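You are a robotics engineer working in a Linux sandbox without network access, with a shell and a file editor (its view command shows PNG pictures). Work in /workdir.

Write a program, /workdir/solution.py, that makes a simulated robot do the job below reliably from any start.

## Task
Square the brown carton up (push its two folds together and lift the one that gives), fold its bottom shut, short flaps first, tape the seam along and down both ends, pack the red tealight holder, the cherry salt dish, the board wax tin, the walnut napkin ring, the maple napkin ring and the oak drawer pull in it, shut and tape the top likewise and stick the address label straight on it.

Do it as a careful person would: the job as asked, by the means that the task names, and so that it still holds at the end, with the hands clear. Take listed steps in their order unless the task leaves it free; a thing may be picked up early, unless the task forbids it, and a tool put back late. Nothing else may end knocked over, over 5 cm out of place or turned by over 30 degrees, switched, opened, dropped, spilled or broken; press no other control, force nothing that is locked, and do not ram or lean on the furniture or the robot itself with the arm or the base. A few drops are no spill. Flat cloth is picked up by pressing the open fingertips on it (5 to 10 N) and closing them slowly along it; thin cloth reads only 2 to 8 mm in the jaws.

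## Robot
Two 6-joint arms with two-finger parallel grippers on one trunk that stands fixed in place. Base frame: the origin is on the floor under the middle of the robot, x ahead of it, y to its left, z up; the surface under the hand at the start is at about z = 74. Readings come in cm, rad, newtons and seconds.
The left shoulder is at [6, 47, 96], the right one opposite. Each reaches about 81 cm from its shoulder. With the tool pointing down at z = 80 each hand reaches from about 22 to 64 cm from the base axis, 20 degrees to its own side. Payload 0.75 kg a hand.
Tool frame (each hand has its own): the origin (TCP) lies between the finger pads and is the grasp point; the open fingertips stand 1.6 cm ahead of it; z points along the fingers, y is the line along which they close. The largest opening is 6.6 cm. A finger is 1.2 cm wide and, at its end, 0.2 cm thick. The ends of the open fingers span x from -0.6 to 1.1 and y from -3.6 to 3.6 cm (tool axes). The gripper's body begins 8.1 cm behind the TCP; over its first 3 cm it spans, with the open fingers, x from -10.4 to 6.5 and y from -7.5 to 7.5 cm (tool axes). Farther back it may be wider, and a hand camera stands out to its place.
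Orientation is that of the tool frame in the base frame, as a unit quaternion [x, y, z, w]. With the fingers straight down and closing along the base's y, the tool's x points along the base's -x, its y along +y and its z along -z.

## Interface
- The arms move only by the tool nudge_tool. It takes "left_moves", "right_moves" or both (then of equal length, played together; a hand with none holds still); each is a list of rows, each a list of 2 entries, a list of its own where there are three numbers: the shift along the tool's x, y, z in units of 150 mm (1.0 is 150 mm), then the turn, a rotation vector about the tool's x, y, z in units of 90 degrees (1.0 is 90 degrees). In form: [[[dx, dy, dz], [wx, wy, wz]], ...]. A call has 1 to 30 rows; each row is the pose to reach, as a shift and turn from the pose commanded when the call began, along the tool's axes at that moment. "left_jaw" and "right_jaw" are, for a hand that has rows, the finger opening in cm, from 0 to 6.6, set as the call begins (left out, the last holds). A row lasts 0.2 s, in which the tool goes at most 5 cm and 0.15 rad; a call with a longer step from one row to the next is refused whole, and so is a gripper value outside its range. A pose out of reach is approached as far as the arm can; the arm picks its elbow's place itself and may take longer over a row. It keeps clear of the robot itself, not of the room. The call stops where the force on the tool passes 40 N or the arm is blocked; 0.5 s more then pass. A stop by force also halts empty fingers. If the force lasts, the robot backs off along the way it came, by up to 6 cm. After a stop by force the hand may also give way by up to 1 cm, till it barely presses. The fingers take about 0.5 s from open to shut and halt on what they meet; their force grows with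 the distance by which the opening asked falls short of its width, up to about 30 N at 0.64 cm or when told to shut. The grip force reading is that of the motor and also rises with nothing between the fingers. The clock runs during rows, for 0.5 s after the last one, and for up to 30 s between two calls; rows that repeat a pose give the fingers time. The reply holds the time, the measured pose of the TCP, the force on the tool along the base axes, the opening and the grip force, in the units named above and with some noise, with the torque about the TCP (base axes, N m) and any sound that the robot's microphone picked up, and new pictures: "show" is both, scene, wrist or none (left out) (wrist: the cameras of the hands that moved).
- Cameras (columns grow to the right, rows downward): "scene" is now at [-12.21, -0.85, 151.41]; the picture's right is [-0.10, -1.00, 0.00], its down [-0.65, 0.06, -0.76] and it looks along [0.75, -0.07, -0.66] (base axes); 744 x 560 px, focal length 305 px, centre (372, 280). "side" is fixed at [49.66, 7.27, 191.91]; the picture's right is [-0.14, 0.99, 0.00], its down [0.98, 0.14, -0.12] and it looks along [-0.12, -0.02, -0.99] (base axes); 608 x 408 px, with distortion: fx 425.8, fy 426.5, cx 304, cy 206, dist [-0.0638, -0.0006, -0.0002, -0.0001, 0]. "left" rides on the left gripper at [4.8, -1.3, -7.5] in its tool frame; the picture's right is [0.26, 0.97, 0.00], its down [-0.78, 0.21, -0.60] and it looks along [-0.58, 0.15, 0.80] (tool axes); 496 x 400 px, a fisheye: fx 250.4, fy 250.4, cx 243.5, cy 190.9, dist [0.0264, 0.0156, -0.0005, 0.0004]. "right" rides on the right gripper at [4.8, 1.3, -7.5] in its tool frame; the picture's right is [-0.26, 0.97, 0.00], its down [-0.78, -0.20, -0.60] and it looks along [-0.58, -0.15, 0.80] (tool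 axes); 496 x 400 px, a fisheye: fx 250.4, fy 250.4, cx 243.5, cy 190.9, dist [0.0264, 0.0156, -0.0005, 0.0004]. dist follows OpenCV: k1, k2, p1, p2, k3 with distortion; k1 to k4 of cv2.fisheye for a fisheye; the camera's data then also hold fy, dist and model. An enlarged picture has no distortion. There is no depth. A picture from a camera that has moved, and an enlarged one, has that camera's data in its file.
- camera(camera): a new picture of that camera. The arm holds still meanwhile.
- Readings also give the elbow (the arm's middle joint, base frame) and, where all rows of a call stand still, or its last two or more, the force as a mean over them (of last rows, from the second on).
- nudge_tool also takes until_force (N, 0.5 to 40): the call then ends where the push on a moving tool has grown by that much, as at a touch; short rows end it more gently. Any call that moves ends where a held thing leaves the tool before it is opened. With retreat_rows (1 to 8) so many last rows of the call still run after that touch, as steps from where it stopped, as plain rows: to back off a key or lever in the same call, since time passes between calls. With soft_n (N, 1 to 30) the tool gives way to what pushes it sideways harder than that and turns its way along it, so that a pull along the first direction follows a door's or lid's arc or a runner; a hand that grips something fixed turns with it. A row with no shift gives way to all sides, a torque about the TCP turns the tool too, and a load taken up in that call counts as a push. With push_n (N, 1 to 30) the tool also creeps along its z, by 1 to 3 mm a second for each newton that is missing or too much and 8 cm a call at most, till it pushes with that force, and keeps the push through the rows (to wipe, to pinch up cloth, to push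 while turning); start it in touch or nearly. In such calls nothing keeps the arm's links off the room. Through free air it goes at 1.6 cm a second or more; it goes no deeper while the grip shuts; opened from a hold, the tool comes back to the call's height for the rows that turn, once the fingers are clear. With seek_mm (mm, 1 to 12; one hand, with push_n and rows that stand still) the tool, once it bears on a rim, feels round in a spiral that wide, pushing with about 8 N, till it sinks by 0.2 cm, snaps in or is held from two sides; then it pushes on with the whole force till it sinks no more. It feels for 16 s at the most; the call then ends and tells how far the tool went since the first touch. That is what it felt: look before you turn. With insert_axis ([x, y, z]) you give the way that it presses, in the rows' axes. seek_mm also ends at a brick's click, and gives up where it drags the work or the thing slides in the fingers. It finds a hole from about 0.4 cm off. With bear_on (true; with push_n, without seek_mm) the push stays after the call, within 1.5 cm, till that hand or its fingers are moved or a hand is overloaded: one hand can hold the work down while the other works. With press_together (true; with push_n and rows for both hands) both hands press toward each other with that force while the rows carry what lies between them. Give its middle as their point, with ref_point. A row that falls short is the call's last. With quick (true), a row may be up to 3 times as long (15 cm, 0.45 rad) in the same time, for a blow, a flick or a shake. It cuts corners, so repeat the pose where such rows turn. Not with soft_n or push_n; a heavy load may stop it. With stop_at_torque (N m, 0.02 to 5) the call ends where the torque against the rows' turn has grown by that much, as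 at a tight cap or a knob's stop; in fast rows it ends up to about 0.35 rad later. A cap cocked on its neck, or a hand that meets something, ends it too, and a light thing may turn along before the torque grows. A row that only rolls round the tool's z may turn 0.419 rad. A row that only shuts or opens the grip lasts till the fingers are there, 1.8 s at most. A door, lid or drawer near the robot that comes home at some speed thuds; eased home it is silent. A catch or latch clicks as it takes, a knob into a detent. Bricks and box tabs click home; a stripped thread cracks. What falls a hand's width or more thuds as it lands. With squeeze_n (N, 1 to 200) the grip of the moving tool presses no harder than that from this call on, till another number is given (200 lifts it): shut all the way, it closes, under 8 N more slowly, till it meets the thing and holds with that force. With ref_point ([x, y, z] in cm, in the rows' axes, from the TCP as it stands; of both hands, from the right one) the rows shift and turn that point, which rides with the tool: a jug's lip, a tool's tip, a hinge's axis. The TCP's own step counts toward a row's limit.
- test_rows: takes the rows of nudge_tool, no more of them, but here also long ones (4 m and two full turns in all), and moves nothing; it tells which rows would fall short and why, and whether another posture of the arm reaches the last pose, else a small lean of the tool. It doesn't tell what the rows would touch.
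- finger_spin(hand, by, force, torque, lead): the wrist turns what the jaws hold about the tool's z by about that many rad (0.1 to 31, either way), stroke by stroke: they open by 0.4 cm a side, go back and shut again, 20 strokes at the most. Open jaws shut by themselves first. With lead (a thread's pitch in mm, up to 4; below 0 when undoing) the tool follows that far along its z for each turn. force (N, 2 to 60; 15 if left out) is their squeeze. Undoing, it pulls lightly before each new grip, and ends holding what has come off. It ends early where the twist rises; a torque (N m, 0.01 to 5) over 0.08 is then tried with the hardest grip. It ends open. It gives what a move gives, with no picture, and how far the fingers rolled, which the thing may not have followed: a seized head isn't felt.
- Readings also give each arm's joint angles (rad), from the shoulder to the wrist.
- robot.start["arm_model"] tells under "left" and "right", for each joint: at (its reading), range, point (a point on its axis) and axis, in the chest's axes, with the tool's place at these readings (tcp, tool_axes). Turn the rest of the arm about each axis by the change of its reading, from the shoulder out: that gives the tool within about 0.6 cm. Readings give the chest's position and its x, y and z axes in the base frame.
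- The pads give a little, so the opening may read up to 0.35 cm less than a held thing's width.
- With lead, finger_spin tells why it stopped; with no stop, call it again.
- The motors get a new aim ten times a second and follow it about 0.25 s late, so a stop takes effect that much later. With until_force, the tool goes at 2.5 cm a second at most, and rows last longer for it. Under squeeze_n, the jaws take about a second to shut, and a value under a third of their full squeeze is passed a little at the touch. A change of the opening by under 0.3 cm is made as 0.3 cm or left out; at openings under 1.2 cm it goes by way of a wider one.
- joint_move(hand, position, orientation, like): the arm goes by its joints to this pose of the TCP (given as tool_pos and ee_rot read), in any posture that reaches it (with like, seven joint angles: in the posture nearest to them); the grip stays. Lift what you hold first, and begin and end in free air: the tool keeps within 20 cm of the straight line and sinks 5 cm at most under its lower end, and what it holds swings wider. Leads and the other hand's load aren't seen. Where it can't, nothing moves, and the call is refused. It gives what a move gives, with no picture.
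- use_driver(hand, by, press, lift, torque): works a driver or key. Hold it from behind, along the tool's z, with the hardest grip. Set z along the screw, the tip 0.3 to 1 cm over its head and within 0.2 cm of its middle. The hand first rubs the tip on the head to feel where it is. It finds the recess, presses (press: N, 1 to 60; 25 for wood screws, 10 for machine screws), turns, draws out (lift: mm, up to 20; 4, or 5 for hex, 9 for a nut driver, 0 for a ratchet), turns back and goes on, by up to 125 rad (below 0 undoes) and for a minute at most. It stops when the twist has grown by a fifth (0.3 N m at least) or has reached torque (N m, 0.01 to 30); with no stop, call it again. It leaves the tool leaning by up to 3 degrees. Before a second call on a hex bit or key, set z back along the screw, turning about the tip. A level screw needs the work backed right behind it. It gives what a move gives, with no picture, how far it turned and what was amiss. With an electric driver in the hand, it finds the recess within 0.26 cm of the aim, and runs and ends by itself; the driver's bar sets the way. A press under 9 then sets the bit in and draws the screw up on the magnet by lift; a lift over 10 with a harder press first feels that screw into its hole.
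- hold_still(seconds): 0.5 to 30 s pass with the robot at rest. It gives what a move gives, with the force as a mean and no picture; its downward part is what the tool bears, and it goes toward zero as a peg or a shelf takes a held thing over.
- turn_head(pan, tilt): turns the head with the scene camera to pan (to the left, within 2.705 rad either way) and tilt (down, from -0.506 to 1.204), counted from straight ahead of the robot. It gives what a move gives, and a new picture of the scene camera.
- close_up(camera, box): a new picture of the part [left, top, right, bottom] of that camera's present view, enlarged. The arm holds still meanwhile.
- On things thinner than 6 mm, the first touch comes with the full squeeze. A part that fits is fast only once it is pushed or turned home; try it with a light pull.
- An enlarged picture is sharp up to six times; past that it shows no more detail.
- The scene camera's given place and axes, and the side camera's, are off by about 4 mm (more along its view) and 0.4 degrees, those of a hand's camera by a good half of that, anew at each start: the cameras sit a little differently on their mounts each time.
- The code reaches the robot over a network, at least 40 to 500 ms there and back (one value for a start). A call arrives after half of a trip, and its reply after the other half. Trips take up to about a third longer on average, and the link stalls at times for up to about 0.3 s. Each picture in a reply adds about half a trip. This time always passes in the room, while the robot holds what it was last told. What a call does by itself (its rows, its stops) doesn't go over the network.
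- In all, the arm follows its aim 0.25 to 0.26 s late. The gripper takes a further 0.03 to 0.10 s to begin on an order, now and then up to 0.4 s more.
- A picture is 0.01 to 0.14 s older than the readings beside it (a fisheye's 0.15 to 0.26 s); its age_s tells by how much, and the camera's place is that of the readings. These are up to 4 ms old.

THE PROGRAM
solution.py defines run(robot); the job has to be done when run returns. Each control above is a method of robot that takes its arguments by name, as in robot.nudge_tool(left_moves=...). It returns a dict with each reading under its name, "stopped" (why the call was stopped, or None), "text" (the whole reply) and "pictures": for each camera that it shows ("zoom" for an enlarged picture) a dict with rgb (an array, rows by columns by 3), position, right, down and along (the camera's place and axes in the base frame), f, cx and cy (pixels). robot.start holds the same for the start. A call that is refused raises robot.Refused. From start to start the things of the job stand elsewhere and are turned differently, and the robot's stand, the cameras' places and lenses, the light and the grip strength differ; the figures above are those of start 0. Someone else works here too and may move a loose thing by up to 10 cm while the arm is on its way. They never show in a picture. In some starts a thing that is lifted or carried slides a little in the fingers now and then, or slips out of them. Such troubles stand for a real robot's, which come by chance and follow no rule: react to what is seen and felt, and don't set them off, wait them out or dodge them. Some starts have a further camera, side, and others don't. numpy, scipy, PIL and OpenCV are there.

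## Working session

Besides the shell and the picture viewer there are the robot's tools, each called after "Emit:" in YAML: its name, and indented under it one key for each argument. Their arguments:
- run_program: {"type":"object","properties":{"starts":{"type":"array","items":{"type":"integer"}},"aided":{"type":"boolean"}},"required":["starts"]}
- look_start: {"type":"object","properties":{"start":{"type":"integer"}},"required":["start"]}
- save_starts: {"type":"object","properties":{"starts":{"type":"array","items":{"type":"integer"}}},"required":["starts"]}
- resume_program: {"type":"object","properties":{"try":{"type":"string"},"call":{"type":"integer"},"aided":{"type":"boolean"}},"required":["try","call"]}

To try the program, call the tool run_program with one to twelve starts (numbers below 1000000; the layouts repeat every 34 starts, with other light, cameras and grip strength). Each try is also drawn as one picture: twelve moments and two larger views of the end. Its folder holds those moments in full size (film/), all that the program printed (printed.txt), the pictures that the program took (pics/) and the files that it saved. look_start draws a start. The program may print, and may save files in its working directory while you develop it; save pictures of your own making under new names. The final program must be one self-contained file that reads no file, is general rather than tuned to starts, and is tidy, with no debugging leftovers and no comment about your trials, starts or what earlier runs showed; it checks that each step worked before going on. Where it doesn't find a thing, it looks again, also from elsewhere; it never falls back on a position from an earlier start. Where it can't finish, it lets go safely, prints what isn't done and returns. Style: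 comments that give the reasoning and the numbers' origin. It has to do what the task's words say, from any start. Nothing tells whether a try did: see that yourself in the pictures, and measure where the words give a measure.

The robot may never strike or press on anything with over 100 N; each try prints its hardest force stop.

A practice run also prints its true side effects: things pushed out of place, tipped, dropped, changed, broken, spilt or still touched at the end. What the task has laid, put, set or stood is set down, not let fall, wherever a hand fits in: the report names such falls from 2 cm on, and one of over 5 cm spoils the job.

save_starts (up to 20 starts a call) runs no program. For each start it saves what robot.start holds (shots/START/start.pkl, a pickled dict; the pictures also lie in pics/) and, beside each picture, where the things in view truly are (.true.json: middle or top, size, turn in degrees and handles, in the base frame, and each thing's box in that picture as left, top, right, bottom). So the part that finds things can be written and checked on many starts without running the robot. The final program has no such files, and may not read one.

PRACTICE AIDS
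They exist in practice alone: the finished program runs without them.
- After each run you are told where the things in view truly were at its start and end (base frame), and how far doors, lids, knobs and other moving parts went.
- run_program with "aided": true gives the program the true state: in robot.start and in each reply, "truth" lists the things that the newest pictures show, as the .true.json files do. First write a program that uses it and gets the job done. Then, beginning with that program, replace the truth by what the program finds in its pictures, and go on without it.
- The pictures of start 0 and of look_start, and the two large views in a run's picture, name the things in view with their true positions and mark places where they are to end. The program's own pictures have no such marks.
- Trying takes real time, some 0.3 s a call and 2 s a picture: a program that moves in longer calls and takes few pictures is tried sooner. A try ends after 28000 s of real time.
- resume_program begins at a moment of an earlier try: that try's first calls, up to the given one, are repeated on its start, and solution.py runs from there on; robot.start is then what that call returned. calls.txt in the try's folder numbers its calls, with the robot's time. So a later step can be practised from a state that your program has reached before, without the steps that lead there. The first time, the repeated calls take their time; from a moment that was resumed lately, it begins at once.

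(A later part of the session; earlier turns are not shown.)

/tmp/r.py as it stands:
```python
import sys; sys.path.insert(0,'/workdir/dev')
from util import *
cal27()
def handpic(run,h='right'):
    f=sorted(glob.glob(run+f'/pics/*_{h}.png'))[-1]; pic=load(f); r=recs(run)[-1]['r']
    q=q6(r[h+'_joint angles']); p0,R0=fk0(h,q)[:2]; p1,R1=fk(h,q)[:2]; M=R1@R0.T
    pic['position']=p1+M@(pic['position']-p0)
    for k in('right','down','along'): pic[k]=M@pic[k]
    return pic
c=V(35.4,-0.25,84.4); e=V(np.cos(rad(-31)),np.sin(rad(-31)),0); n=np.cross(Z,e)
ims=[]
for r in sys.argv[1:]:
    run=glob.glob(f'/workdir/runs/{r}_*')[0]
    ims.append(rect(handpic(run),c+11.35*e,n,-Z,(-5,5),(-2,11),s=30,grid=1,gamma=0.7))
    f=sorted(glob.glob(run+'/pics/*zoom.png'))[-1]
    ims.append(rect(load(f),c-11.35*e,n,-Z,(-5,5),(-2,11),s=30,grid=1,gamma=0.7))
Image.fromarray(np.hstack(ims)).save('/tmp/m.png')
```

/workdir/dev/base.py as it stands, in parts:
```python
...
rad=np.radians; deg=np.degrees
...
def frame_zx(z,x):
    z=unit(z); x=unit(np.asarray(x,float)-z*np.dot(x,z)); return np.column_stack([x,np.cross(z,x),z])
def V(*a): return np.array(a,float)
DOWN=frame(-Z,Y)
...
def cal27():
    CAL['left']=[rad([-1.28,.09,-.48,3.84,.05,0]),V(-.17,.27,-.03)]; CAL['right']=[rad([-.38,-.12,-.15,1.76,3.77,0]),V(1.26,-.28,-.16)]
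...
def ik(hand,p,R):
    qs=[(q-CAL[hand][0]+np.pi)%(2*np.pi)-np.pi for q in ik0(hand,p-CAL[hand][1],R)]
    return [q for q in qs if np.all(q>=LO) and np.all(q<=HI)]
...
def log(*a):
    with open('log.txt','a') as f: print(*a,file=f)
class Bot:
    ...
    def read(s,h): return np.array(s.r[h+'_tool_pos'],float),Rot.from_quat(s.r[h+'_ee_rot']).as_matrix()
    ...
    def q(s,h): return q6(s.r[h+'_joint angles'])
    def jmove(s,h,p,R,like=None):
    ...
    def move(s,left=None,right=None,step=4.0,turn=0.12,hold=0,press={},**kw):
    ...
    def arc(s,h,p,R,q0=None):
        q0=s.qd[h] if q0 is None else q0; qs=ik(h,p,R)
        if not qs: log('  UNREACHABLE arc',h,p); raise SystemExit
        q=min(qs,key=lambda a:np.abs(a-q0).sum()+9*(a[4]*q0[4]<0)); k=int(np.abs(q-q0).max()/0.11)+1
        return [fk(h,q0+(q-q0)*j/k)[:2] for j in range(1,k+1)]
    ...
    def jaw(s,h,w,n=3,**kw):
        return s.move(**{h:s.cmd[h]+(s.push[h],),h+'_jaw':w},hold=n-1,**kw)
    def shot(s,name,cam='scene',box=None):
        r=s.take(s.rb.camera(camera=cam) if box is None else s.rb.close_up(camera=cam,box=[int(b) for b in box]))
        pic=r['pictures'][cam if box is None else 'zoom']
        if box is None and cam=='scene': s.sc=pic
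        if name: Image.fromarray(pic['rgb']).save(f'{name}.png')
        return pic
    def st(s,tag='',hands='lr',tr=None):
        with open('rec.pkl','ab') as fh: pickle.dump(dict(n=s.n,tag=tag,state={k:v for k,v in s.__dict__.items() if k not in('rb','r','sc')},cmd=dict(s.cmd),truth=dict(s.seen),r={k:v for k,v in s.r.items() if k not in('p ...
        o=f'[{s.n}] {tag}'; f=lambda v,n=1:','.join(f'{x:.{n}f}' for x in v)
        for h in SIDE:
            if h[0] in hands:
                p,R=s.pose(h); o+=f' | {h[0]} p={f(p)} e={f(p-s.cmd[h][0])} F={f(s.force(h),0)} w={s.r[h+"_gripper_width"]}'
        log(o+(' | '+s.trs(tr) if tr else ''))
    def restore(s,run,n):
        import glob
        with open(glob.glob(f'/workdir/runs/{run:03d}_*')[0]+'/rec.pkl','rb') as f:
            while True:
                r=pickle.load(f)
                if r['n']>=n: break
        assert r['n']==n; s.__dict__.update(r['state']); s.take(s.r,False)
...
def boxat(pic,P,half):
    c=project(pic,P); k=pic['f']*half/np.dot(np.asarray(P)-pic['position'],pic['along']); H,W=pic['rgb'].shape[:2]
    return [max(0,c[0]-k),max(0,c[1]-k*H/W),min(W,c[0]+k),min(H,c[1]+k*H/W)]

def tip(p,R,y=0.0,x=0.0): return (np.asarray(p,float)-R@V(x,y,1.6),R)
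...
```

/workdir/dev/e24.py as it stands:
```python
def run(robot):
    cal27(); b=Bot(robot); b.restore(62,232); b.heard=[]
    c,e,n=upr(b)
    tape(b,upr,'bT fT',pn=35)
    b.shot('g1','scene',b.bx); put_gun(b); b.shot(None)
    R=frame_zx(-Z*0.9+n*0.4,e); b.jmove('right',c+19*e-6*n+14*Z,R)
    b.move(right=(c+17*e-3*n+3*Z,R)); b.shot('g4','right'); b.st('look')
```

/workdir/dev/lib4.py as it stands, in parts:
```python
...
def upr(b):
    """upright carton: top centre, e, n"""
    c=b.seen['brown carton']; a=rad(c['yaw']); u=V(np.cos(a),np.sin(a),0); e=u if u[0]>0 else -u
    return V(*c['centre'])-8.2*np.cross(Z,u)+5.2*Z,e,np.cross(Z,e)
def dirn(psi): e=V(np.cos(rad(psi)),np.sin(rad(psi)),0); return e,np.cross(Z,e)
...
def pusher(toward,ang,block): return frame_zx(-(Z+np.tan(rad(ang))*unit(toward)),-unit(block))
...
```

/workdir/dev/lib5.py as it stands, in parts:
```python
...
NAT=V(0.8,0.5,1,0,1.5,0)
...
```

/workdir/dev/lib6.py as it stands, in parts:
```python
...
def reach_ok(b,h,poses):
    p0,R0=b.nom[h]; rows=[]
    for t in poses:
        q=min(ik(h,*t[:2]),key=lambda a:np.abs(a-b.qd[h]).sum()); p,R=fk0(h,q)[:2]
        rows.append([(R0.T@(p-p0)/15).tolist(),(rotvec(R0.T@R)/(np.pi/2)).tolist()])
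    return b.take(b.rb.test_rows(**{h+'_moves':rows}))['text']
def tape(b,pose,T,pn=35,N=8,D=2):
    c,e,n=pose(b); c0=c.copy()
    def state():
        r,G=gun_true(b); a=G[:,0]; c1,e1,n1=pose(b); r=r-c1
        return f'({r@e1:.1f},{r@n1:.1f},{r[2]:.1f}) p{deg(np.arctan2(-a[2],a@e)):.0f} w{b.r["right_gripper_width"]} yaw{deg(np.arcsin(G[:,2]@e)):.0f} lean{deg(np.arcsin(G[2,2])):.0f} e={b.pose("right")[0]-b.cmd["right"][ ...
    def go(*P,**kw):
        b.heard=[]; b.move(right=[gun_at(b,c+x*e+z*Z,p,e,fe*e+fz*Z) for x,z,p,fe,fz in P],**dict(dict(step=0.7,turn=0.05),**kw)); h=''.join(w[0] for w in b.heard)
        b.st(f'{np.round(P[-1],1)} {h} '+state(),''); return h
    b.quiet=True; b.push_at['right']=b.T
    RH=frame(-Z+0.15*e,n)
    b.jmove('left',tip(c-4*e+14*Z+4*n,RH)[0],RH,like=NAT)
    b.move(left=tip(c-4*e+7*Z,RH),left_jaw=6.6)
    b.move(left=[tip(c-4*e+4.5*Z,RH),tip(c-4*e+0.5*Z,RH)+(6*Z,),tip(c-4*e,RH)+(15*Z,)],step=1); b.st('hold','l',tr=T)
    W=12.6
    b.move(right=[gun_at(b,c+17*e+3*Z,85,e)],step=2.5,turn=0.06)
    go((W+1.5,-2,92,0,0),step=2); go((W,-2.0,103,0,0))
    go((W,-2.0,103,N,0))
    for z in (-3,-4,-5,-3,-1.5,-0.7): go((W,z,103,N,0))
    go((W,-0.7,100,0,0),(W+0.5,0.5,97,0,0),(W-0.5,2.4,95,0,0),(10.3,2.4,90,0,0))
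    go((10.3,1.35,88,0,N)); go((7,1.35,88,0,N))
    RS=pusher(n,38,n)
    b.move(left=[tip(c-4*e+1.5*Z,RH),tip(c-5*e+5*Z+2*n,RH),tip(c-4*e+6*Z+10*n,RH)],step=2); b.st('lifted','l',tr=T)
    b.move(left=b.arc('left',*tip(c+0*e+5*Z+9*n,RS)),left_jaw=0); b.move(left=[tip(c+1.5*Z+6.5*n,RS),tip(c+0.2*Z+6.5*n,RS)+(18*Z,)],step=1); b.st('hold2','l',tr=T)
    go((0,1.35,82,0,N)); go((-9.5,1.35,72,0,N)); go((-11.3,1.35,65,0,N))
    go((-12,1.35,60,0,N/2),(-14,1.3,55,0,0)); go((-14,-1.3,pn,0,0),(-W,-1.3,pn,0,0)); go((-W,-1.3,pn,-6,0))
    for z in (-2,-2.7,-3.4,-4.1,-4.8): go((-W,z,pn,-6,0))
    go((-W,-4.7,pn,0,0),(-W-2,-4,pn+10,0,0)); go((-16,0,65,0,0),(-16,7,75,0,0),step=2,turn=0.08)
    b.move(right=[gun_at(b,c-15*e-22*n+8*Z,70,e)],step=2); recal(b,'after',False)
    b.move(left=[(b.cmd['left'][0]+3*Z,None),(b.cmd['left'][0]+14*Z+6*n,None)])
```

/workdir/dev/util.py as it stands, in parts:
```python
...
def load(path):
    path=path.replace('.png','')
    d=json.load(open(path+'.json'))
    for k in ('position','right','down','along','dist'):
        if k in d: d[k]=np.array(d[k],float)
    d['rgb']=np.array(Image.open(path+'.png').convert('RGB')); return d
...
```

Emit:
resume_program:
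  try: "062_start27"
  call: 307
  aided: true

```text
start 27: the program ran to its end; ended at 781 s after 44 calls; force stops 0; side effects: none; picture: runs/065_start27/film.png
truly, at the start (base frame, cm): brown carton middle [37.0, 18.4, 74.2], turned -89.0 degrees; red tealight holder middle [51.9, 47.2, 76.9], turned -100.0 degrees; brown carton inside top [32.6, 18.3, 82.3], turned -89.0 degrees; cherry salt dish middle [33.2, 41.6, 76.7], turned -100.0 degrees; board wax tin middle [50.4, 38.6, 76.3], turned -100.0 degrees; walnut napkin ring middle [34.8, 50.3, 76.7], turned -100.0 degrees; maple napkin ring middle [41.8, 40.1, 76.7], turned -100.0 degrees; oak drawer pull middle [43.4, 48.7, 76.9], turned -100.0 degrees; address label middle [49.7, -41.0, 81.5], turned -90.0 degrees; brown carton back bottom flap middle [28.3, 2.2, 75.1], turned to 0.0 degrees (shut 90.0, open 0.0); brown carton back wall middle [37.4, 2.4, 75.1], turned to 178.0 degrees (shut 90.0, open 0.0); brown carton back top flap middle [46.5, 2.6, 75.1], turned to 0.0 degrees (shut 90.0, open 0.0); brown carton front bottom flap middle [27.9, 18.2, 74.2], turned to 0.0 degrees (shut 90.0, open 0.0); brown carton left bottom flap middle [28.2, 21.2, 74.8], turned to 0.0 degrees (shut 90.0, open 0.0); brown carton left wall middle [37.0, 21.4, 74.8], turned to 2.0 degrees (shut 90.0, open 0.0); brown carton front top flap middle [46.2, 18.6, 74.2], turned to 0.0 degrees (shut 90.0, open 0.0)
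truly, at the end (base frame, cm): brown carton middle [28.2, -4.5, 79.2], turned 150.0 degrees; red tealight holder middle [34.7, 5.8, 76.0], turned -122.0 degrees; board wax tin middle [39.2, 2.4, 75.9], turned -140.0 degrees; maple napkin ring middle [36.0, -3.4, 76.2], turned -131.0 degrees; oak drawer pull middle [30.7, -0.6, 76.1], turned -149.0 degrees; address label middle [49.7, -41.0, 81.5], turned -90.0 degrees; brown carton left wall middle [42.0, -3.1, 79.2], turned to 89.9 degrees (shut 90.0, open 0.0); brown carton left top flap middle [38.5, -1.0, 84.1], turned to 87.4 degrees (shut 90.0, open 0.0); brown carton back top flap middle [34.8, 6.8, 86.7], turned to 53.2 degrees (shut 90.0, open 0.0); red tape gun middle [48.7, -27.1, 76.9], turned 4.0 degrees; brown carton left bottom flap middle [38.5, -1.0, 74.5], turned to 89.7 degrees (shut 90.0, open 0.0); brown carton front top flap middle [29.6, -2.2, 87.3], turned to 42.4 degrees (shut 90.0, open 0.0); brown carton back wall middle [36.5, 9.6, 79.2], turned to 90.1 degrees (shut 90.0, open 0.0); brown carton right top flap middle [26.2, 6.1, 84.1], turned to 87.4 degrees (shut 90.0, open 0.0); brown carton front bottom flap middle [30.3, -1.0, 74.2], turned to 90.0 degrees (shut 90.0, open 0.0); brown carton back bottom flap middle [34.4, 6.1, 74.2], turned to 90.0 degrees (shut 90.0, open 0.0)
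truly, parts that move: brown carton back bottom flap turns from 90 (shut) to 0 (open) degrees: 0 at the start, 0 to 90 on the way, 90 at the end; brown carton back wall turns from 90 (shut) to 0 (open) degrees: 178 at the start, 90 to 178 on the way, 90.1 at the end; brown carton back top flap turns from 90 (shut) to 0 (open) degrees: 0 at the start, 0 to 90.3 on the way, 53.2 at the end; brown carton front bottom flap turns from 90 (shut) to 0 (open) degrees: 0 at the start, 0 to 90 on the way, 90 at the end; brown carton left bottom flap turns from 90 (shut) to 0 (open) degrees: 0 at the start, 0 to 89.7 on the way, 89.7 at the end; brown carton left wall turns from 90 (shut) to 0 (open) degrees: 2 at the start, 2 to 90 on the way, 89.9 at the end; brown carton front top flap turns from 90 (shut) to 0 (open) degrees: 0 at the start, 0 to 90 on the way, 42.4 at the end; brown carton right top flap turns from 90 (shut) to 0 (open) degrees: 87.3 at the start, 87.3 to 90 on the way, 87.4 at the end
```

```bash
cd /workdir; cut -c1-110 runs/065_start27/log.txt; python3 /tmp/r.py 065
```

```text
[235] hold | l p=31.7,1.9,86.2 e=0.0,-0.1,0.2 F=-0,0,15 w=6.45 | C [31.1, -7.2, 79.2] yaw 149 tilt 90 bT=90 fT
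[237] [14.1 -2.  92.   0.   0. ]  (14.1,-0.0,-2.2) p92 w2.17 yaw0 lean-0 e=[ 0.02 -0.04 -0.29] dc=[0. 0. 0.]
[238] [ 12.6  -2.  103.    0.    0. ]  (12.7,0.1,-2.1) p103 w2.17 yaw1 lean0 e=[ 0.04 -0.01 -0.07] dc=[0. 0. 0
[239] [ 12.6  -2.  103.    8.    0. ] r (12.8,0.1,-1.8) p104 w2.56 yaw-1 lean1 e=[ 0.44 -0.22 0.2 ] dc=[0. 0. 
[240] [ 12.6  -3.  103.    8.    0. ]  (12.8,-0.3,-3.0) p104 w2.6 yaw0 lean-0 e=[ 0.43 -0.41 0.1 ] dc=[0. 0. 0
[241] [ 12.6  -4.  103.    8.    0. ]  (12.8,-0.3,-3.9) p104 w2.6 yaw-0 lean-0 e=[ 0.39 -0.39 0.14] dc=[0. 0. 
[242] [ 12.6  -5.  103.    8.    0. ]  (12.6,-0.7,-4.9) p105 w2.6 yaw-0 lean-1 e=[ 0.43 -0.45 0.05] dc=[0. 0. 
[243] [ 12.6  -3.  103.    8.    0. ]  (12.7,-0.6,-3.2) p104 w2.6 yaw-1 lean-1 e=[ 0.18 -0.35 -0.03] dc=[0. 0.
[244] [ 12.6  -1.5 103.    8.    0. ]  (12.7,-0.5,-1.8) p104 w2.6 yaw-1 lean-1 e=[ 0.21 -0.26 -0.15] dc=[0. 0.
[245] [ 12.6  -0.7 103.    8.    0. ]  (12.8,-0.7,-1.0) p104 w2.6 yaw-1 lean-1 e=[ 0.15 -0.26 -0.13] dc=[0. 0.
[246] [10.3  2.4 90.   0.   0. ]  (10.5,1.3,1.6) p90 w2.17 yaw0 lean4 e=[ 0.  0.03 -0.25] dc=[0. 0. 0.]
[247] [10.3  1.4 88.   0.   8. ]  (12.3,0.6,0.1) p84 w2.17 yaw-0 lean3 e=[ 0.39 -0.67 -0.63] dc=[0. 0. 0.]
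[248] [ 7.   1.4 88.   0.   8. ] r (12.7,0.2,-0.6) p79 w2.23 yaw-1 lean3 e=[ 1.76 -1.68 -1.24] dc=[0. 0. 0.]
[249] lifted | l p=36.9,10.6,92.1 e=0.0,0.0,0.1 F=4,-5,0 w=6.57 | C [28.3, -4.7, 79.2] yaw 150 tilt 90 bT=53 f
[251] hold2 | l p=38.9,6.0,85.8 e=-0.3,-0.3,-0.0 F=2,-3,14 w=0.0 | C [28.3, -4.7, 79.2] yaw 150 tilt 90 bT=90 
[252] [ 0.   1.4 82.   0.   8. ]  (12.6,-0.5,-0.3) p67 w2.42 yaw-1 lean2 e=[ 2.59 -1.97 -1.48] dc=[-2.92 2.57 
[253] [-9.5  1.4 72.   0.   8. ] s (-1.4,0.7,1.4) p62 w2.46 yaw-2 lean4 e=[ 0.36 -0.14 -0.17] dc=[-2.92 2.57 0
[254] [-11.3   1.4  65.    0.    8. ]  (-4.2,0.7,1.4) p58 w2.46 yaw-1 lean4 e=[ 0.34 -0.08 -0.24] dc=[-2.92 2.
[255] [-14.    1.3  55.    0.    0. ]  (-8.7,1.2,1.4) p53 w2.17 yaw-3 lean4 e=[0.17 0.13 0.42] dc=[-2.92 2.57 
[256] [-12.6  -1.3  35.    0.    0. ]  (-7.1,1.7,1.2) p31 w2.17 yaw-5 lean3 e=[-0.09 0.31 1.73] dc=[-2.92 2.57
[257] [-12.6  -1.3  35.   -6.    0. ]  (-3.6,0.9,1.9) p24 w2.16 yaw-2 lean2 e=[ 1.86 -0.2  0.39] dc=[-2.92 2.5
[258] [-12.6  -2.   35.   -6.    0. ]  (-3.3,1.2,1.3) p23 w2.16 yaw-3 lean2 e=[ 1.83 -0.21 0.16] dc=[-2.92 2.5
[259] [-12.6  -2.7  35.   -6.    0. ]  (-3.1,1.2,1.4) p21 w2.16 yaw-3 lean1 e=[ 1.84 -0.14 0.39] dc=[-2.92 2.5
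[260] [-12.6  -3.4  35.   -6.    0. ]  (-3.0,1.2,1.2) p20 w2.17 yaw-4 lean1 e=[ 1.74 -0.04 0.58] dc=[-2.92 2.5
[261] [-12.6  -4.1  35.   -6.    0. ]  (-2.8,1.3,1.4) p18 w2.16 yaw-4 lean0 e=[1.69 0.01 0.88] dc=[-2.92 2.57 
[262] [-12.6  -4.8  35.   -6.    0. ]  (-2.7,1.5,1.2) p18 w2.17 yaw-4 lean0 e=[1.67 0.08 1.14] dc=[-2.92 2.57 
[263] [-14.6  -4.   45.    0.    0. ]  (-5.1,1.2,1.3) p29 w2.39 yaw-5 lean2 e=[0.64 0.01 1.9 ] dc=[-2.92 2.57 
[264] [-16   7  75   0   0]  (-11.8,1.5,5.2) p76 w2.18 yaw-1 lean6 e=[ 0.17 -0.03 0.09] dc=[-2.92 2.57 0. ]
  after TCP in gun frame [-21.94  -3.28   1.3 ] slant 40 yaw -1 w 2.16 M [0.12, 0.3, 0.13]
[272] gun back | r p=41.0,-28.9,104.3 e=-0.0,0.1,0.1 F=-0,0,-2 w=4.96
[276] look | l p=42.3,11.5,100.6 e=0.0,0.1,0.8 F=2,-0,-0 w=0.0 | r p=48.2,-11.5,87.5 e=-0.1,0.0,0.1 F=1,1,1 w=
```

View /tmp/m.png

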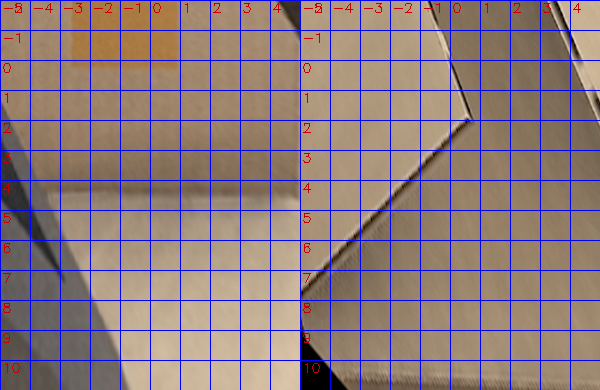

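```bash
cd /workdir; sed -i 's/^c=V(35.4,-0.25,84.4)/c=V(35.4,-0.25,84.4)+V(*eval(os.environ.get("DC","0,0,0")))/' /tmp/r.py; DC=-2.92,2.57,0 python3 /tmp/r.py 065
```

```text
(no output)
```

View /tmp/m.png

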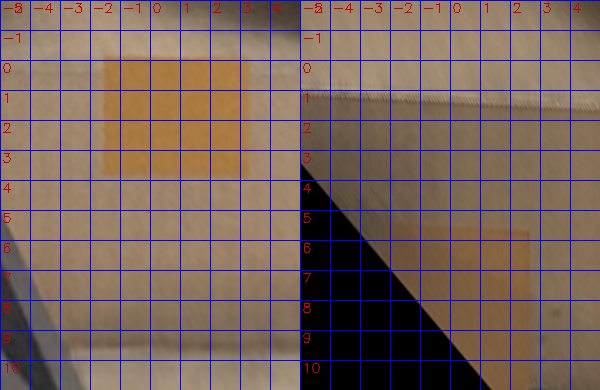

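```bash
cd /workdir/dev
python3 - <<'E'
s=open('lib6.py').read()
a=s.index("    go((W+1.5,-2,92"); z=s.index("    RS=pusher(n,38,n)")
s=s[:a]+'''    go((W+1.5,-2.6,92,0,0),step=2); go((W,-2.6,103,0,0))
    go((W,-2.6,103,7,0)); go((W,-1.3,103,7,0))
    go((W,-1.3,100,0,0),(W+0.5,0.5,97,0,0),(W-0.5,2.6,95,0,0),(8.3,2.6,90,0,0))
    go((8.3,1.35,90,0,N)); go((6.5,1.35,88,0,N))
'''+s[z:]
s=s.replace("go((-9.5,1.35,72,0,N)); go((-11.3,1.35,65,0,N))\n    go((-12,1.35,60,0,N/2),(-14,1.3,55,0,0));","go((-8.5,1.35,72,0,N))\n    go((-8.5,1.35,72,0,0),(-9,2.6,68,0,0),(-14,2.3,50,0,0));")
open('lib6.py','w').write(s)
E
./mk.sh lib2.py lib3.py lib4.py lib5.py lib6.py e24.py; python3 mock.py 62 232
```

```text
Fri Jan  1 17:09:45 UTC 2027
mock ok
```

Emit:
resume_program:
  try: "062_start27"
  call: 307
  aided: true

```text
start 27: the program ran to its end; ended at 775 s after 38 calls; force stops 0; side effects: none; picture: runs/066_start27/film.png
truly, at the start (base frame, cm): brown carton middle [37.0, 18.4, 74.2], turned -89.0 degrees; red tealight holder middle [51.9, 47.2, 76.9], turned -100.0 degrees; brown carton inside top [32.6, 18.3, 82.3], turned -89.0 degrees; cherry salt dish middle [33.2, 41.6, 76.7], turned -100.0 degrees; board wax tin middle [50.4, 38.6, 76.3], turned -100.0 degrees; walnut napkin ring middle [34.8, 50.3, 76.7], turned -100.0 degrees; maple napkin ring middle [41.8, 40.1, 76.7], turned -100.0 degrees; oak drawer pull middle [43.4, 48.7, 76.9], turned -100.0 degrees; address label middle [49.7, -41.0, 81.5], turned -90.0 degrees; brown carton back bottom flap middle [28.3, 2.2, 75.1], turned to 0.0 degrees (shut 90.0, open 0.0); brown carton back wall middle [37.4, 2.4, 75.1], turned to 178.0 degrees (shut 90.0, open 0.0); brown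 carton back top flap middle [46.5, 2.6, 75.1], turned to 0.0 degrees (shut 90.0, open 0.0); brown carton front bottom flap middle [27.9, 18.2, 74.2], turned to 0.0 degrees (shut 90.0, open 0.0); brown carton left bottom flap middle [28.2, 21.2, 74.8], turned to 0.0 degrees (shut 90.0, open 0.0); brown carton left wall middle [37.0, 21.4, 74.8], turned to 2.0 degrees (shut 90.0, open 0.0); brown carton front top flap middle [46.2, 18.6, 74.2], turned to 0.0 degrees (shut 90.0, open 0.0)
truly, at the end (base frame, cm): brown carton middle [31.1, -7.2, 79.2], turned 149.0 degrees; board wax tin middle [42.2, -0.5, 75.9], turned -141.0 degrees; maple napkin ring middle [38.9, -6.2, 76.2], turned -132.0 degrees; oak drawer pull middle [33.6, -3.3, 76.1], turned -150.0 degrees; address label middle [49.7, -41.0, 81.5], turned -90.0 degrees; brown carton left wall middle [44.9, -6.0, 79.2], turned to 90.0 degrees (shut 90.0, open 0.0); brown carton left top flap middle [41.4, -3.9, 83.9], turned to 90.0 degrees (shut 90.0, open 0.0); brown carton left bottom flap middle [41.4, -3.9, 74.5], turned to 89.7 degrees (shut 90.0, open 0.0); brown carton front top flap middle [33.2, -3.8, 84.3], turned to 90.2 degrees (shut 90.0, open 0.0); brown carton back top flap middle [37.4, 3.3, 84.3], turned to 90.3 degrees (shut 90.0, open 0.0); red tape gun middle [47.9, -27.0, 76.9], turned 4.0 degrees; brown carton front bottom flap middle [33.2, -3.8, 74.2], turned to 90.0 degrees (shut 90.0, open 0.0); brown carton back wall middle [39.5, 6.8, 79.2], turned to 90.0 degrees (shut 90.0, open 0.0); brown carton back bottom flap middle [37.4, 3.3, 74.2], turned to 90.0 degrees (shut 90.0, open 0.0); brown carton right top flap middle [29.2, 3.4, 83.9], turned to 90.0 degrees (shut 90.0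, open 0.0); brown carton right bottom flap middle [29.2, 3.4, 74.5], turned to 89.7 degrees (shut 90.0, open 0.0)
truly, parts that move: brown carton back bottom flap turns from 90 (shut) to 0 (open) degrees: 0 at the start, 0 to 90 on the way, 90 at the end; brown carton back wall turns from 90 (shut) to 0 (open) degrees: 178 at the start, 90 to 178 on the way, 90 at the end; brown carton back top flap turns from 90 (shut) to 0 (open) degrees: 0 at the start, 0 to 90.3 on the way, 90.3 at the end; brown carton front bottom flap turns from 90 (shut) to 0 (open) degrees: 0 at the start, 0 to 90 on the way, 90 at the end; brown carton left bottom flap turns from 90 (shut) to 0 (open) degrees: 0 at the start, 0 to 89.7 on the way, 89.7 at the end; brown carton left wall turns from 90 (shut) to 0 (open) degrees: 2 at the start, 2 to 90 on the way, 90 at the end; brown carton front top flap turns from 90 (shut) to 0 (open) degrees: 0 at the start, 0 to 90.3 on the way, 90.2 at the end; brown carton right top flap turns from 90 (shut) to 0 (open) degrees: 87.3 at the start, 87.3 to 90 on the way, 90 at the end
```

```bash
cd /workdir; cut -c1-130 runs/066_start27/log.txt; python3 /tmp/r.py 066
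```

```text
[235] hold | l p=31.7,1.9,86.2 e=0.0,-0.1,0.2 F=-0,1,15 w=6.45 | C [31.1, -7.2, 79.2] yaw 149 tilt 90 bT=90 fT=90
[237] [14.1 -2.6 92.   0.   0. ]  (14.1,-0.1,-2.9) p92 w2.17 yaw0 lean-0 e=[ 0.01 -0.04 -0.33] dc=[0. 0. 0.]
[238] [ 12.6  -2.6 103.    0.    0. ]  (12.7,0.1,-2.7) p103 w2.17 yaw0 lean0 e=[ 0.05 -0.03 -0.03] dc=[0. 0. 0.]
[239] [ 12.6  -2.6 103.    7.    0. ] r (12.8,0.2,-2.5) p104 w2.49 yaw-0 lean1 e=[ 0.45 -0.33 0.17] dc=[0. 0. 0.]
[240] [ 12.6  -1.3 103.    7.    0. ] r (12.7,-0.4,-1.4) p104 w2.49 yaw-0 lean-0 e=[ 0.33 -0.44 -0.1 ] dc=[0. 0. 0.]
[241] [ 8.3  2.6 90.   0.   0. ]  (8.5,1.3,1.9) p90 w2.17 yaw0 lean4 e=[-0.03 0.01 -0.25] dc=[0. 0. 0.]
[242] [ 8.3  1.4 90.   0.   8. ] r (9.2,1.1,1.4) p88 w2.18 yaw1 lean3 e=[ 0.29 -0.  0.48] dc=[0. 0. 0.]
[243] [ 6.5  1.4 88.   0.   8. ]  (7.4,0.5,1.4) p86 w2.17 yaw0 lean2 e=[ 0.19 -0.36 0.45] dc=[0. 0. 0.]
[244] lifted | l p=36.8,10.6,92.0 e=-0.0,0.0,0.0 F=4,-4,0 w=6.57 | C [31.1, -7.2, 79.2] yaw 149 tilt 90 bT=90 fT=90
[246] hold2 | l p=39.1,6.6,85.8 e=-0.1,0.4,-0.0 F=-1,3,17 w=0.0 | C [31.1, -7.2, 79.2] yaw 149 tilt 90 bT=90 fT=90
[247] [ 0.   1.4 82.   0.   8. ] rr (0.5,0.2,1.4) p82 w2.17 yaw-0 lean1 e=[ 0.24 -0.4  0.39] dc=[0. 0. 0.]
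[248] [-8.5  1.4 72.   0.   8. ] rrr (-8.2,0.6,1.3) p73 w2.17 yaw-0 lean1 e=[ 0.64 -0.07 0.33] dc=[0. 0. 0.]
[249] [-14.    2.3  50.    0.    0. ]  (-13.2,1.7,2.1) p49 w2.17 yaw-2 lean4 e=[0.04 0.06 0.2 ] dc=[0. 0. 0.]
[250] [-12.6  -1.3  35.    0.    0. ]  (-12.7,1.6,-1.7) p36 w2.17 yaw-3 lean4 e=[-0.52 0.24 0.16] dc=[0. 0. 0.]
[251] [-12.6  -1.3  35.   -6.    0. ] r (-12.8,0.6,-1.9) p37 w2.45 yaw-1 lean2 e=[-0.31 0.14 0.43] dc=[0. 0. 0.]
[252] [-12.6  -2.   35.   -6.    0. ] r (-12.6,0.3,-2.5) p36 w2.45 yaw-0 lean2 e=[-0.45 0.13 0.31] dc=[0. 0. 0.]
[253] [-12.6  -2.7  35.   -6.    0. ]  (-12.7,0.4,-3.2) p37 w2.45 yaw-1 lean2 e=[-0.52 0.17 0.24] dc=[0. 0. 0.]
[254] [-12.6  -3.4  35.   -6.    0. ] r (-12.7,0.4,-3.9) p37 w2.45 yaw-1 lean2 e=[-0.49 0.14 0.28] dc=[0. 0. 0.]
[255] [-12.6  -4.1  35.   -6.    0. ]  (-12.7,0.4,-4.6) p37 w2.45 yaw-1 lean2 e=[-0.51 0.16 0.23] dc=[0. 0. 0.]
[256] [-12.6  -4.8  35.   -6.    0. ] sr (-12.7,0.4,-5.3) p36 w2.45 yaw-1 lean1 e=[-0.55 0.2  0.25] dc=[0. 0. 0.]
[257] [-14.6  -4.   45.    0.    0. ]  (-17.2,-0.2,-6.8) p56 w2.45 yaw1 lean0 e=[-0.  -0.1 -0.23] dc=[0. 0. 0.]
[258] [-16   7  75   0   0] s (-17.1,1.6,5.8) p79 w2.28 yaw-1 lean5 e=[ 0.06 0.01 -0.07] dc=[0. 0. 0.]
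  after TCP in gun frame [-21.11  -3.33   0.87] slant 38 yaw 2 w 2.25 M [0.11, 0.26, 0.14]
[266] gun back | r p=41.0,-29.0,104.3 e=-0.1,0.1,0.1 F=0,-0,-3 w=4.98
[270] look | l p=42.3,11.6,100.6 e=0.0,0.2,0.7 F=0,0,-1 w=0.0 | r p=48.2,-11.5,87.6 e=-0.1,0.0,0.2 F=1,2,2 w=4.98
```

View /tmp/m.png

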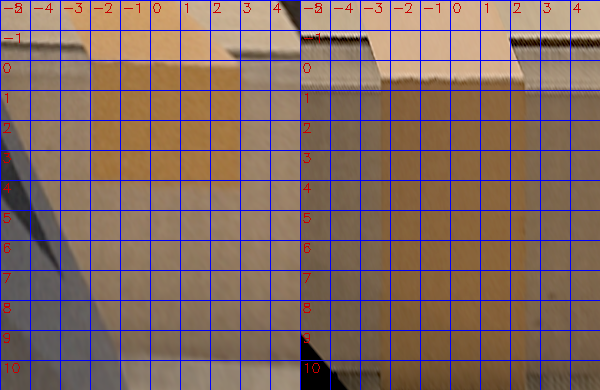

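```bash
cd /workdir/dev
python3 - <<'E'
import json,glob,numpy as np
for s in range(34):
    d={}
    for f in glob.glob(f'/workdir/shots/{s}/pics/*.true.json'):
        j=json.load(open(f)); j=j if isinstance(j,list) else j.get('things',j)
        for t in j: d[t['name']]=t
    if s==27:
        for k in d:
            if 'label' in k: print(d[k])
    L,F=d.get('address label'),d.get('label feeder')
    print(s,L and (L['centre'],L['yaw']),F and (F['centre'],F['yaw']))
E
cat > e25.py <<'E'
def run(robot):
    cal27(); b=Bot(robot); b.restore(66,270); b.heard=[]; b.quiet=False
    L=V(*b.seen['address label']['centre'])
    b.move(right=(b.cmd['right'][0]+15*Z,None)); b.jmove('right',V(30,-25,110),DOWN,like=NAT); b.shot(None)
    b.shot('l0','scene',boxat(b.sc,L+V(3,0,-3),14))
    R=frame_zx(X*0.9-0.45*Z,Z); b.jmove('right',L-12*X+5*Z,R,like=V(0,0.3,1.8,0,0,3)); b.shot('l1','right'); b.st('look')
    R=frame_zx(-Y*0.7-0.7*Z,Z); b.jmove('right',L+10*Y+5*Z,R); b.shot('l2','right'); b.st('look')
    for k in ('address label','label feeder'): log(b.seen[k])
E
./mk.sh lib2.py lib3.py lib4.py lib5.py lib6.py e25.py; python3 mock.py 66 270
```

```text
0 ([55.0, -46.5, 81.5], -88.0) None
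1 ([51.2, -45.9, 81.5], -92.0) None
2 ([56.0, -47.8, 81.5], -126.0) None
3 ([45.7, -47.4, 81.5], -115.0) None
4 ([49.7, -41.0, 81.5], -90.0) None
5 ([51.6, -45.1, 81.5], -105.0) None
6 ([49.2, -48.1, 81.5], -87.0) None
7 ([47.3, -46.3, 81.5], -95.0) None
8 ([60.2, -42.4, 81.5], -100.0) None
9 ([57.6, -47.2, 81.5], -80.0) None
10 ([44.9, -47.7, 81.5], -124.0) None
11 ([43.1, -50.2, 81.5], -58.0) None
12 ([54.7, -56.0, 81.5], -90.0) None
13 ([48.2, -51.4, 81.5], -61.0) None
14 ([49.7, -41.0, 81.5], -90.0) None
15 ([50.1, -60.8, 81.5], -73.0) None
16 ([45.1, -48.3, 81.5], -125.0) None
17 ([42.5, -42.5, 81.5], -108.0) None
18 ([49.7, -51.0, 81.5], -90.0) None
19 ([48.1, -55.6, 81.5], -80.0) None
20 ([50.9, -58.1, 81.5], -119.0) None
21 ([43.0, -56.5, 81.5], -94.0) None
22 ([66.2, -49.6, 81.5], -79.0) None
23 ([56.0, -54.4, 81.5], -101.0) None
24 ([41.5, -43.4, 81.5], -79.0) None
25 ([49.2, -51.0, 81.5], -74.0) None
26 ([55.6, -47.8, 81.5], -76.0) None
{'name': 'address label', 'centre': [49.7, -41.0, 81.5], 'size': [7.0, 10.0, 0.0], 'yaw': -90.0, 'tilt': 0, 'foot_top_z': [81.4, 81.6]}
27 ([49.7, -41.0, 81.5], -90.0) None
28 ([53.0, -61.7, 81.5], -58.0) None
29 ([54.9, -59.1, 81.5], -98.0) None
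30 ([63.9, -50.0, 81.5], -99.0) None
31 ([47.7, -50.2, 81.5], -69.0) None
32 ([47.8, -43.0, 81.5], -89.0) None
33 ([54.7, -46.0, 81.5], -90.0) None
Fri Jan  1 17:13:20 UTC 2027
mock ok
```

Emit:
resume_program:
  try: "066_start27"
  call: 345
  aided: true

```text
start 27: the program ran to its end; ended at 789 s after 8 calls; force stops 0; side effects: none; picture: runs/067_start27/film.png
truly, at the start (base frame, cm): brown carton middle [37.0, 18.4, 74.2], turned -89.0 degrees; red tealight holder middle [51.9, 47.2, 76.9], turned -100.0 degrees; brown carton inside top [32.6, 18.3, 82.3], turned -89.0 degrees; cherry salt dish middle [33.2, 41.6, 76.7], turned -100.0 degrees; board wax tin middle [50.4, 38.6, 76.3], turned -100.0 degrees; walnut napkin ring middle [34.8, 50.3, 76.7], turned -100.0 degrees; maple napkin ring middle [41.8, 40.1, 76.7], turned -100.0 degrees; oak drawer pull middle [43.4, 48.7, 76.9], turned -100.0 degrees; address label middle [49.7, -41.0, 81.5], turned -90.0 degrees; brown carton back bottom flap middle [28.3, 2.2, 75.1], turned to 0.0 degrees (shut 90.0, open 0.0); brown carton back wall middle [37.4, 2.4, 75.1], turned to 178.0 degrees (shut 90.0, open 0.0); brown carton back top flap middle [46.5, 2.6, 75.1], turned to 0.0 degrees (shut 90.0, open 0.0); brown carton front bottom flap middle [27.9, 18.2, 74.2], turned to 0.0 degrees (shut 90.0, open 0.0); brown carton left bottom flap middle [28.2, 21.2, 74.8], turned to 0.0 degrees (shut 90.0, open 0.0); brown carton left wall middle [37.0, 21.4, 74.8], turned to 2.0 degrees (shut 90.0, open 0.0); brown carton front top flap middle [46.2, 18.6, 74.2], turned to 0.0 degrees (shut 90.0, open 0.0)
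truly, at the end (base frame, cm): brown carton middle [31.1, -7.2, 79.2], turned 149.0 degrees; board wax tin middle [42.2, -0.5, 75.9], turned -141.0 degrees; maple napkin ring middle [38.9, -6.2, 76.2], turned -132.0 degrees; oak drawer pull middle [33.6, -3.3, 76.1], turned -150.0 degrees; address label middle [49.7, -41.0, 81.5], turned -90.0 degrees; red tape gun middle [47.4, -27.1, 76.9], turned 4.0 degrees; label feeder middle [53.0, -41.0, 77.7], turned -90.0 degrees; brown carton back top flap middle [37.4, 3.3, 84.3], turned to 90.3 degrees (shut 90.0, open 0.0); brown carton back wall middle [39.5, 6.8, 79.2], turned to 90.0 degrees (shut 90.0, open 0.0); brown carton right top flap middle [29.2, 3.4, 83.9], turned to 90.0 degrees (shut 90.0, open 0.0); brown carton left top flap middle [41.4, -3.9, 83.9], turned to 90.0 degrees (shut 90.0, open 0.0); brown carton front top flap middle [33.2, -3.8, 84.3], turned to 90.2 degrees (shut 90.0, open 0.0); brown carton left wall middle [44.9, -6.0, 79.2], turned to 90.0 degrees (shut 90.0, open 0.0); brown carton right wall middle [25.7, 5.5, 79.2], turned to 90.0 degrees (shut 90.0, open 0.0); brown carton back bottom flap middle [37.4, 3.3, 74.2], turned to 90.0 degrees (shut 90.0, open 0.0); brown carton left bottom flap middle [41.4, -3.9, 74.5], turned to 89.7 degrees (shut 90.0, open 0.0)
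truly, parts that move: brown carton back bottom flap turns from 90 (shut) to 0 (open) degrees: 0 at the start, 0 to 90 on the way, 90 at the end; brown carton back wall turns from 90 (shut) to 0 (open) degrees: 178 at the start, 90 to 178 on the way, 90 at the end; brown carton back top flap turns from 90 (shut) to 0 (open) degrees: 0 at the start, 0 to 90.3 on the way, 90.3 at the end; brown carton front bottom flap turns from 90 (shut) to 0 (open) degrees: 0 at the start, 0 to 90 on the way, 90 at the end; brown carton left bottom flap turns from 90 (shut) to 0 (open) degrees: 0 at the start, 0 to 89.7 on the way, 89.7 at the end; brown carton left wall turns from 90 (shut) to 0 (open) degrees: 2 at the start, 2 to 90 on the way, 90 at the end; brown carton front top flap turns from 90 (shut) to 0 (open) degrees: 0 at the start, 0 to 90.3 on the way, 90.2 at the end; brown carton right top flap turns from 90 (shut) to 0 (open) degrees: 87.3 at the start, 87.3 to 90 on the way, 90 at the end
```

```bash
cd /workdir; cut -c1-250 runs/067_start27/log.txt; rm -f /tmp/m.png; python3 dev/util.py 3 520 'l?.png'
```

```text
[276] look | l p=42.3,11.6,100.7 e=0.1,0.2,0.9 F=1,-1,-1 w=0.0 | r p=37.8,-40.9,86.6 e=0.1,0.1,0.1 F=1,1,2 w=4.98
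[278] look | l p=42.3,11.6,100.8 e=0.1,0.2,0.9 F=1,-0,-1 w=0.0 | r p=49.6,-31.0,86.7 e=-0.1,0.0,0.2 F=-4,-4,0 w=4.98
{'name': 'address label', 'centre': [49.7, -41.0, 81.5], 'size': [7.0, 10.0, 0.0], 'yaw': -90.0, 'tilt': 0, 'foot_top_z': [81.4, 81.6]}
{'name': 'label feeder', 'centre': [53.0, -41.0, 77.7], 'size': [12.0, 11.8, 7.5], 'yaw': -90.0, 'tilt': 0, 'foot_top_z': [74.0, 81.5]}
3
```

View /tmp/m.png

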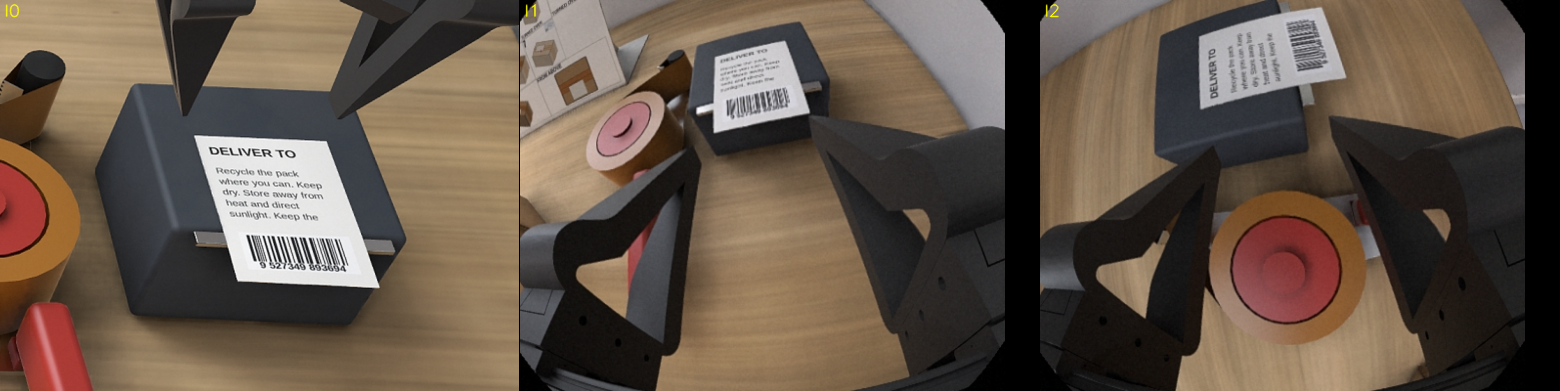

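```bash
cd /workdir/dev; cat > lib7.py <<'E'
def nip(u,t): return frame_zx(u*np.cos(rad(t))-Z*np.sin(rad(t)),-np.cross(Z,u))
def lst(b,tag,hands='r'):
    L=b.seen['address label']; b.st(f'{tag} L{L["centre"]} y{L["yaw"]} t{L["tilt"]} {L["size"]} {L["foot_top_z"]} {"address label" in b.truth} {b.heard}',hands); b.heard=[]
def take_label(b,t=22):
    L=b.seen['address label']; u=dirn(L['yaw']+90)[0]; u=u*np.sign(u[0]); P=V(*L['centre'])-3.6*u; R=nip(u,t)
    b.jmove('right',tip(P-5*u+14*Z,R)[0],R,like=V(0,-0.3,2.6,0,-1,1.5)); log(b.q('right'))
    b.move(right=[tip(P-5*u+2*Z,R),tip(P-3*u,R)],right_jaw=2.6,step=2); b.move(right=tip(P,R),step=1); b.shot('l0','right'); lst(b,'at')
    b.jaw('right',0,n=6,squeeze_n=200); lst(b,'shut'); bx=boxat(b.sc,P+2*u,12); b.shot('l1','scene',bx)
    for i,(x,z) in enumerate([(1,0.5),(3,1.5),(6,4),(8,9)]):
        b.move(right=tip(P-x*u+z*Z,R),step=0.7); b.shot(f'l{i+2}','right'); lst(b,f'pull {x}')
    return R
E
cat > e26.py <<'E'
def run(robot):
    cal27(); b=Bot(robot); b.restore(66,270); b.heard=[]; b.quiet=False
    b.move(right=(b.cmd['right'][0]+15*Z,None)); b.shot(None)
    take_label(b)
    c,e,n=upr(b)
    for sg in (1,-1):
        for t in (25,35,45):
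            for sn in (1,-1):
                p,R=tip(c-sg*3.6*e+sn*4.2*n+Z,nip(sg*e,t)); qs=ik('right',p,R)
                log(sg,t,sn,[deg(q).round() for q in qs],reach_ok(b,'right',[(p,R)])[:150] if qs else '')
    R=nip(dirn(80)[0],30); b.move(right=(b.cmd['right'][0]+10*Z,None)); b.move(right=b.arc('right',V(36,-12,98),R)); b.shot('l6','scene',boxat(b.sc,V(36,-10,98),12)); lst(b,'show')
E
./mk.sh lib2.py lib3.py lib4.py lib5.py lib6.py lib7.py e26.py; python3 mock.py 66 270; cat /tmp/mock/log.txt | cut -c1-150
```

```text
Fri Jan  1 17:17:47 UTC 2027
mock ok
[ 0.43 -0.36  2.77 -2.39  0.51  1.05]
[276] at L[49.7, -41.0, 81.5] y-90.0 t0 [7.0, 10.0, 0.0] [81.4, 81.6] True [] | r p=45.1,-40.9,83.1 e=0.4,0.1,1.0 F=1,2,2 w=2.6
[277] shut L[49.7, -41.0, 81.5] y-90.0 t0 [7.0, 10.0, 0.0] [81.4, 81.6] True [] | r p=45.1,-40.9,83.1 e=0.4,0.1,1.0 F=1,2,2 w=2.2
[280] pull 1 L[49.7, -41.0, 81.5] y-90.0 t0 [7.0, 10.0, 0.0] [81.4, 81.6] True [] | r p=43.8,-41.0,83.6 e=0.2,0.0,1.0 F=1,2,2 w=2.2
[282] pull 3 L[49.7, -41.0, 81.5] y-90.0 t0 [7.0, 10.0, 0.0] [81.4, 81.6] True [] | r p=41.8,-41.0,84.5 e=0.2,0.0,0.9 F=1,2,2 w=2.2
[284] pull 6 L[49.7, -41.0, 81.5] y-90.0 t0 [7.0, 10.0, 0.0] [81.4, 81.6] True [] | r p=38.6,-41.0,86.6 e=-0.0,0.0,0.5 F=1,2,2 w=2.2
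[286] pull 8 L[49.7, -41.0, 81.5] y-90.0 t0 [7.0, 10.0, 0.0] [81.4, 81.6] True [] | r p=36.5,-41.0,91.4 e=-0.1,-0.0,0.3 F=1,2,2 w=2.2
1 25 1 [] 
1 25 -1 [array([ 84.,  57.,  57., -58.,  96.,  33.]), array([  84.,   57.,   57.,  122., -104., -147.])] 
1 35 1 [] 
1 35 -1 [array([ 82.,  52.,  61., -51.,  90.,  32.]), array([  82.,   52.,   61.,  129.,  -98., -148.])] 
1 45 1 [] 
1 45 -1 [array([ 80.,  48.,  64., -43.,  85.,  29.]), array([  80.,   48.,   64.,  137.,  -92., -151.])] 
-1 25 1 [] 
-1 25 -1 [array([ 35.,  57.,  58.,  55.,  95., 147.]), array([  35.,   57.,   58., -125., -103.,  -33.])] 
-1 35 1 [] 
-1 35 -1 [array([ 37.,  52.,  62.,  48.,  90., 148.]), array([  37.,   52.,   62., -132.,  -97.,  -32.])] 
-1 45 1 [] 
-1 45 -1 [array([ 39.,  47.,  65.,  40.,  84., 151.]), array([  39.,   47.,   65., -140.,  -92.,  -29.])] 
[296] show L[49.7, -41.0, 81.5] y-90.0 t0 [7.0, 10.0, 0.0] [81.4, 81.6] True [] | r p=36.2,-11.6,98.9 e=0.2,0.4,0.9 F=1,2,2 w=2.2
```

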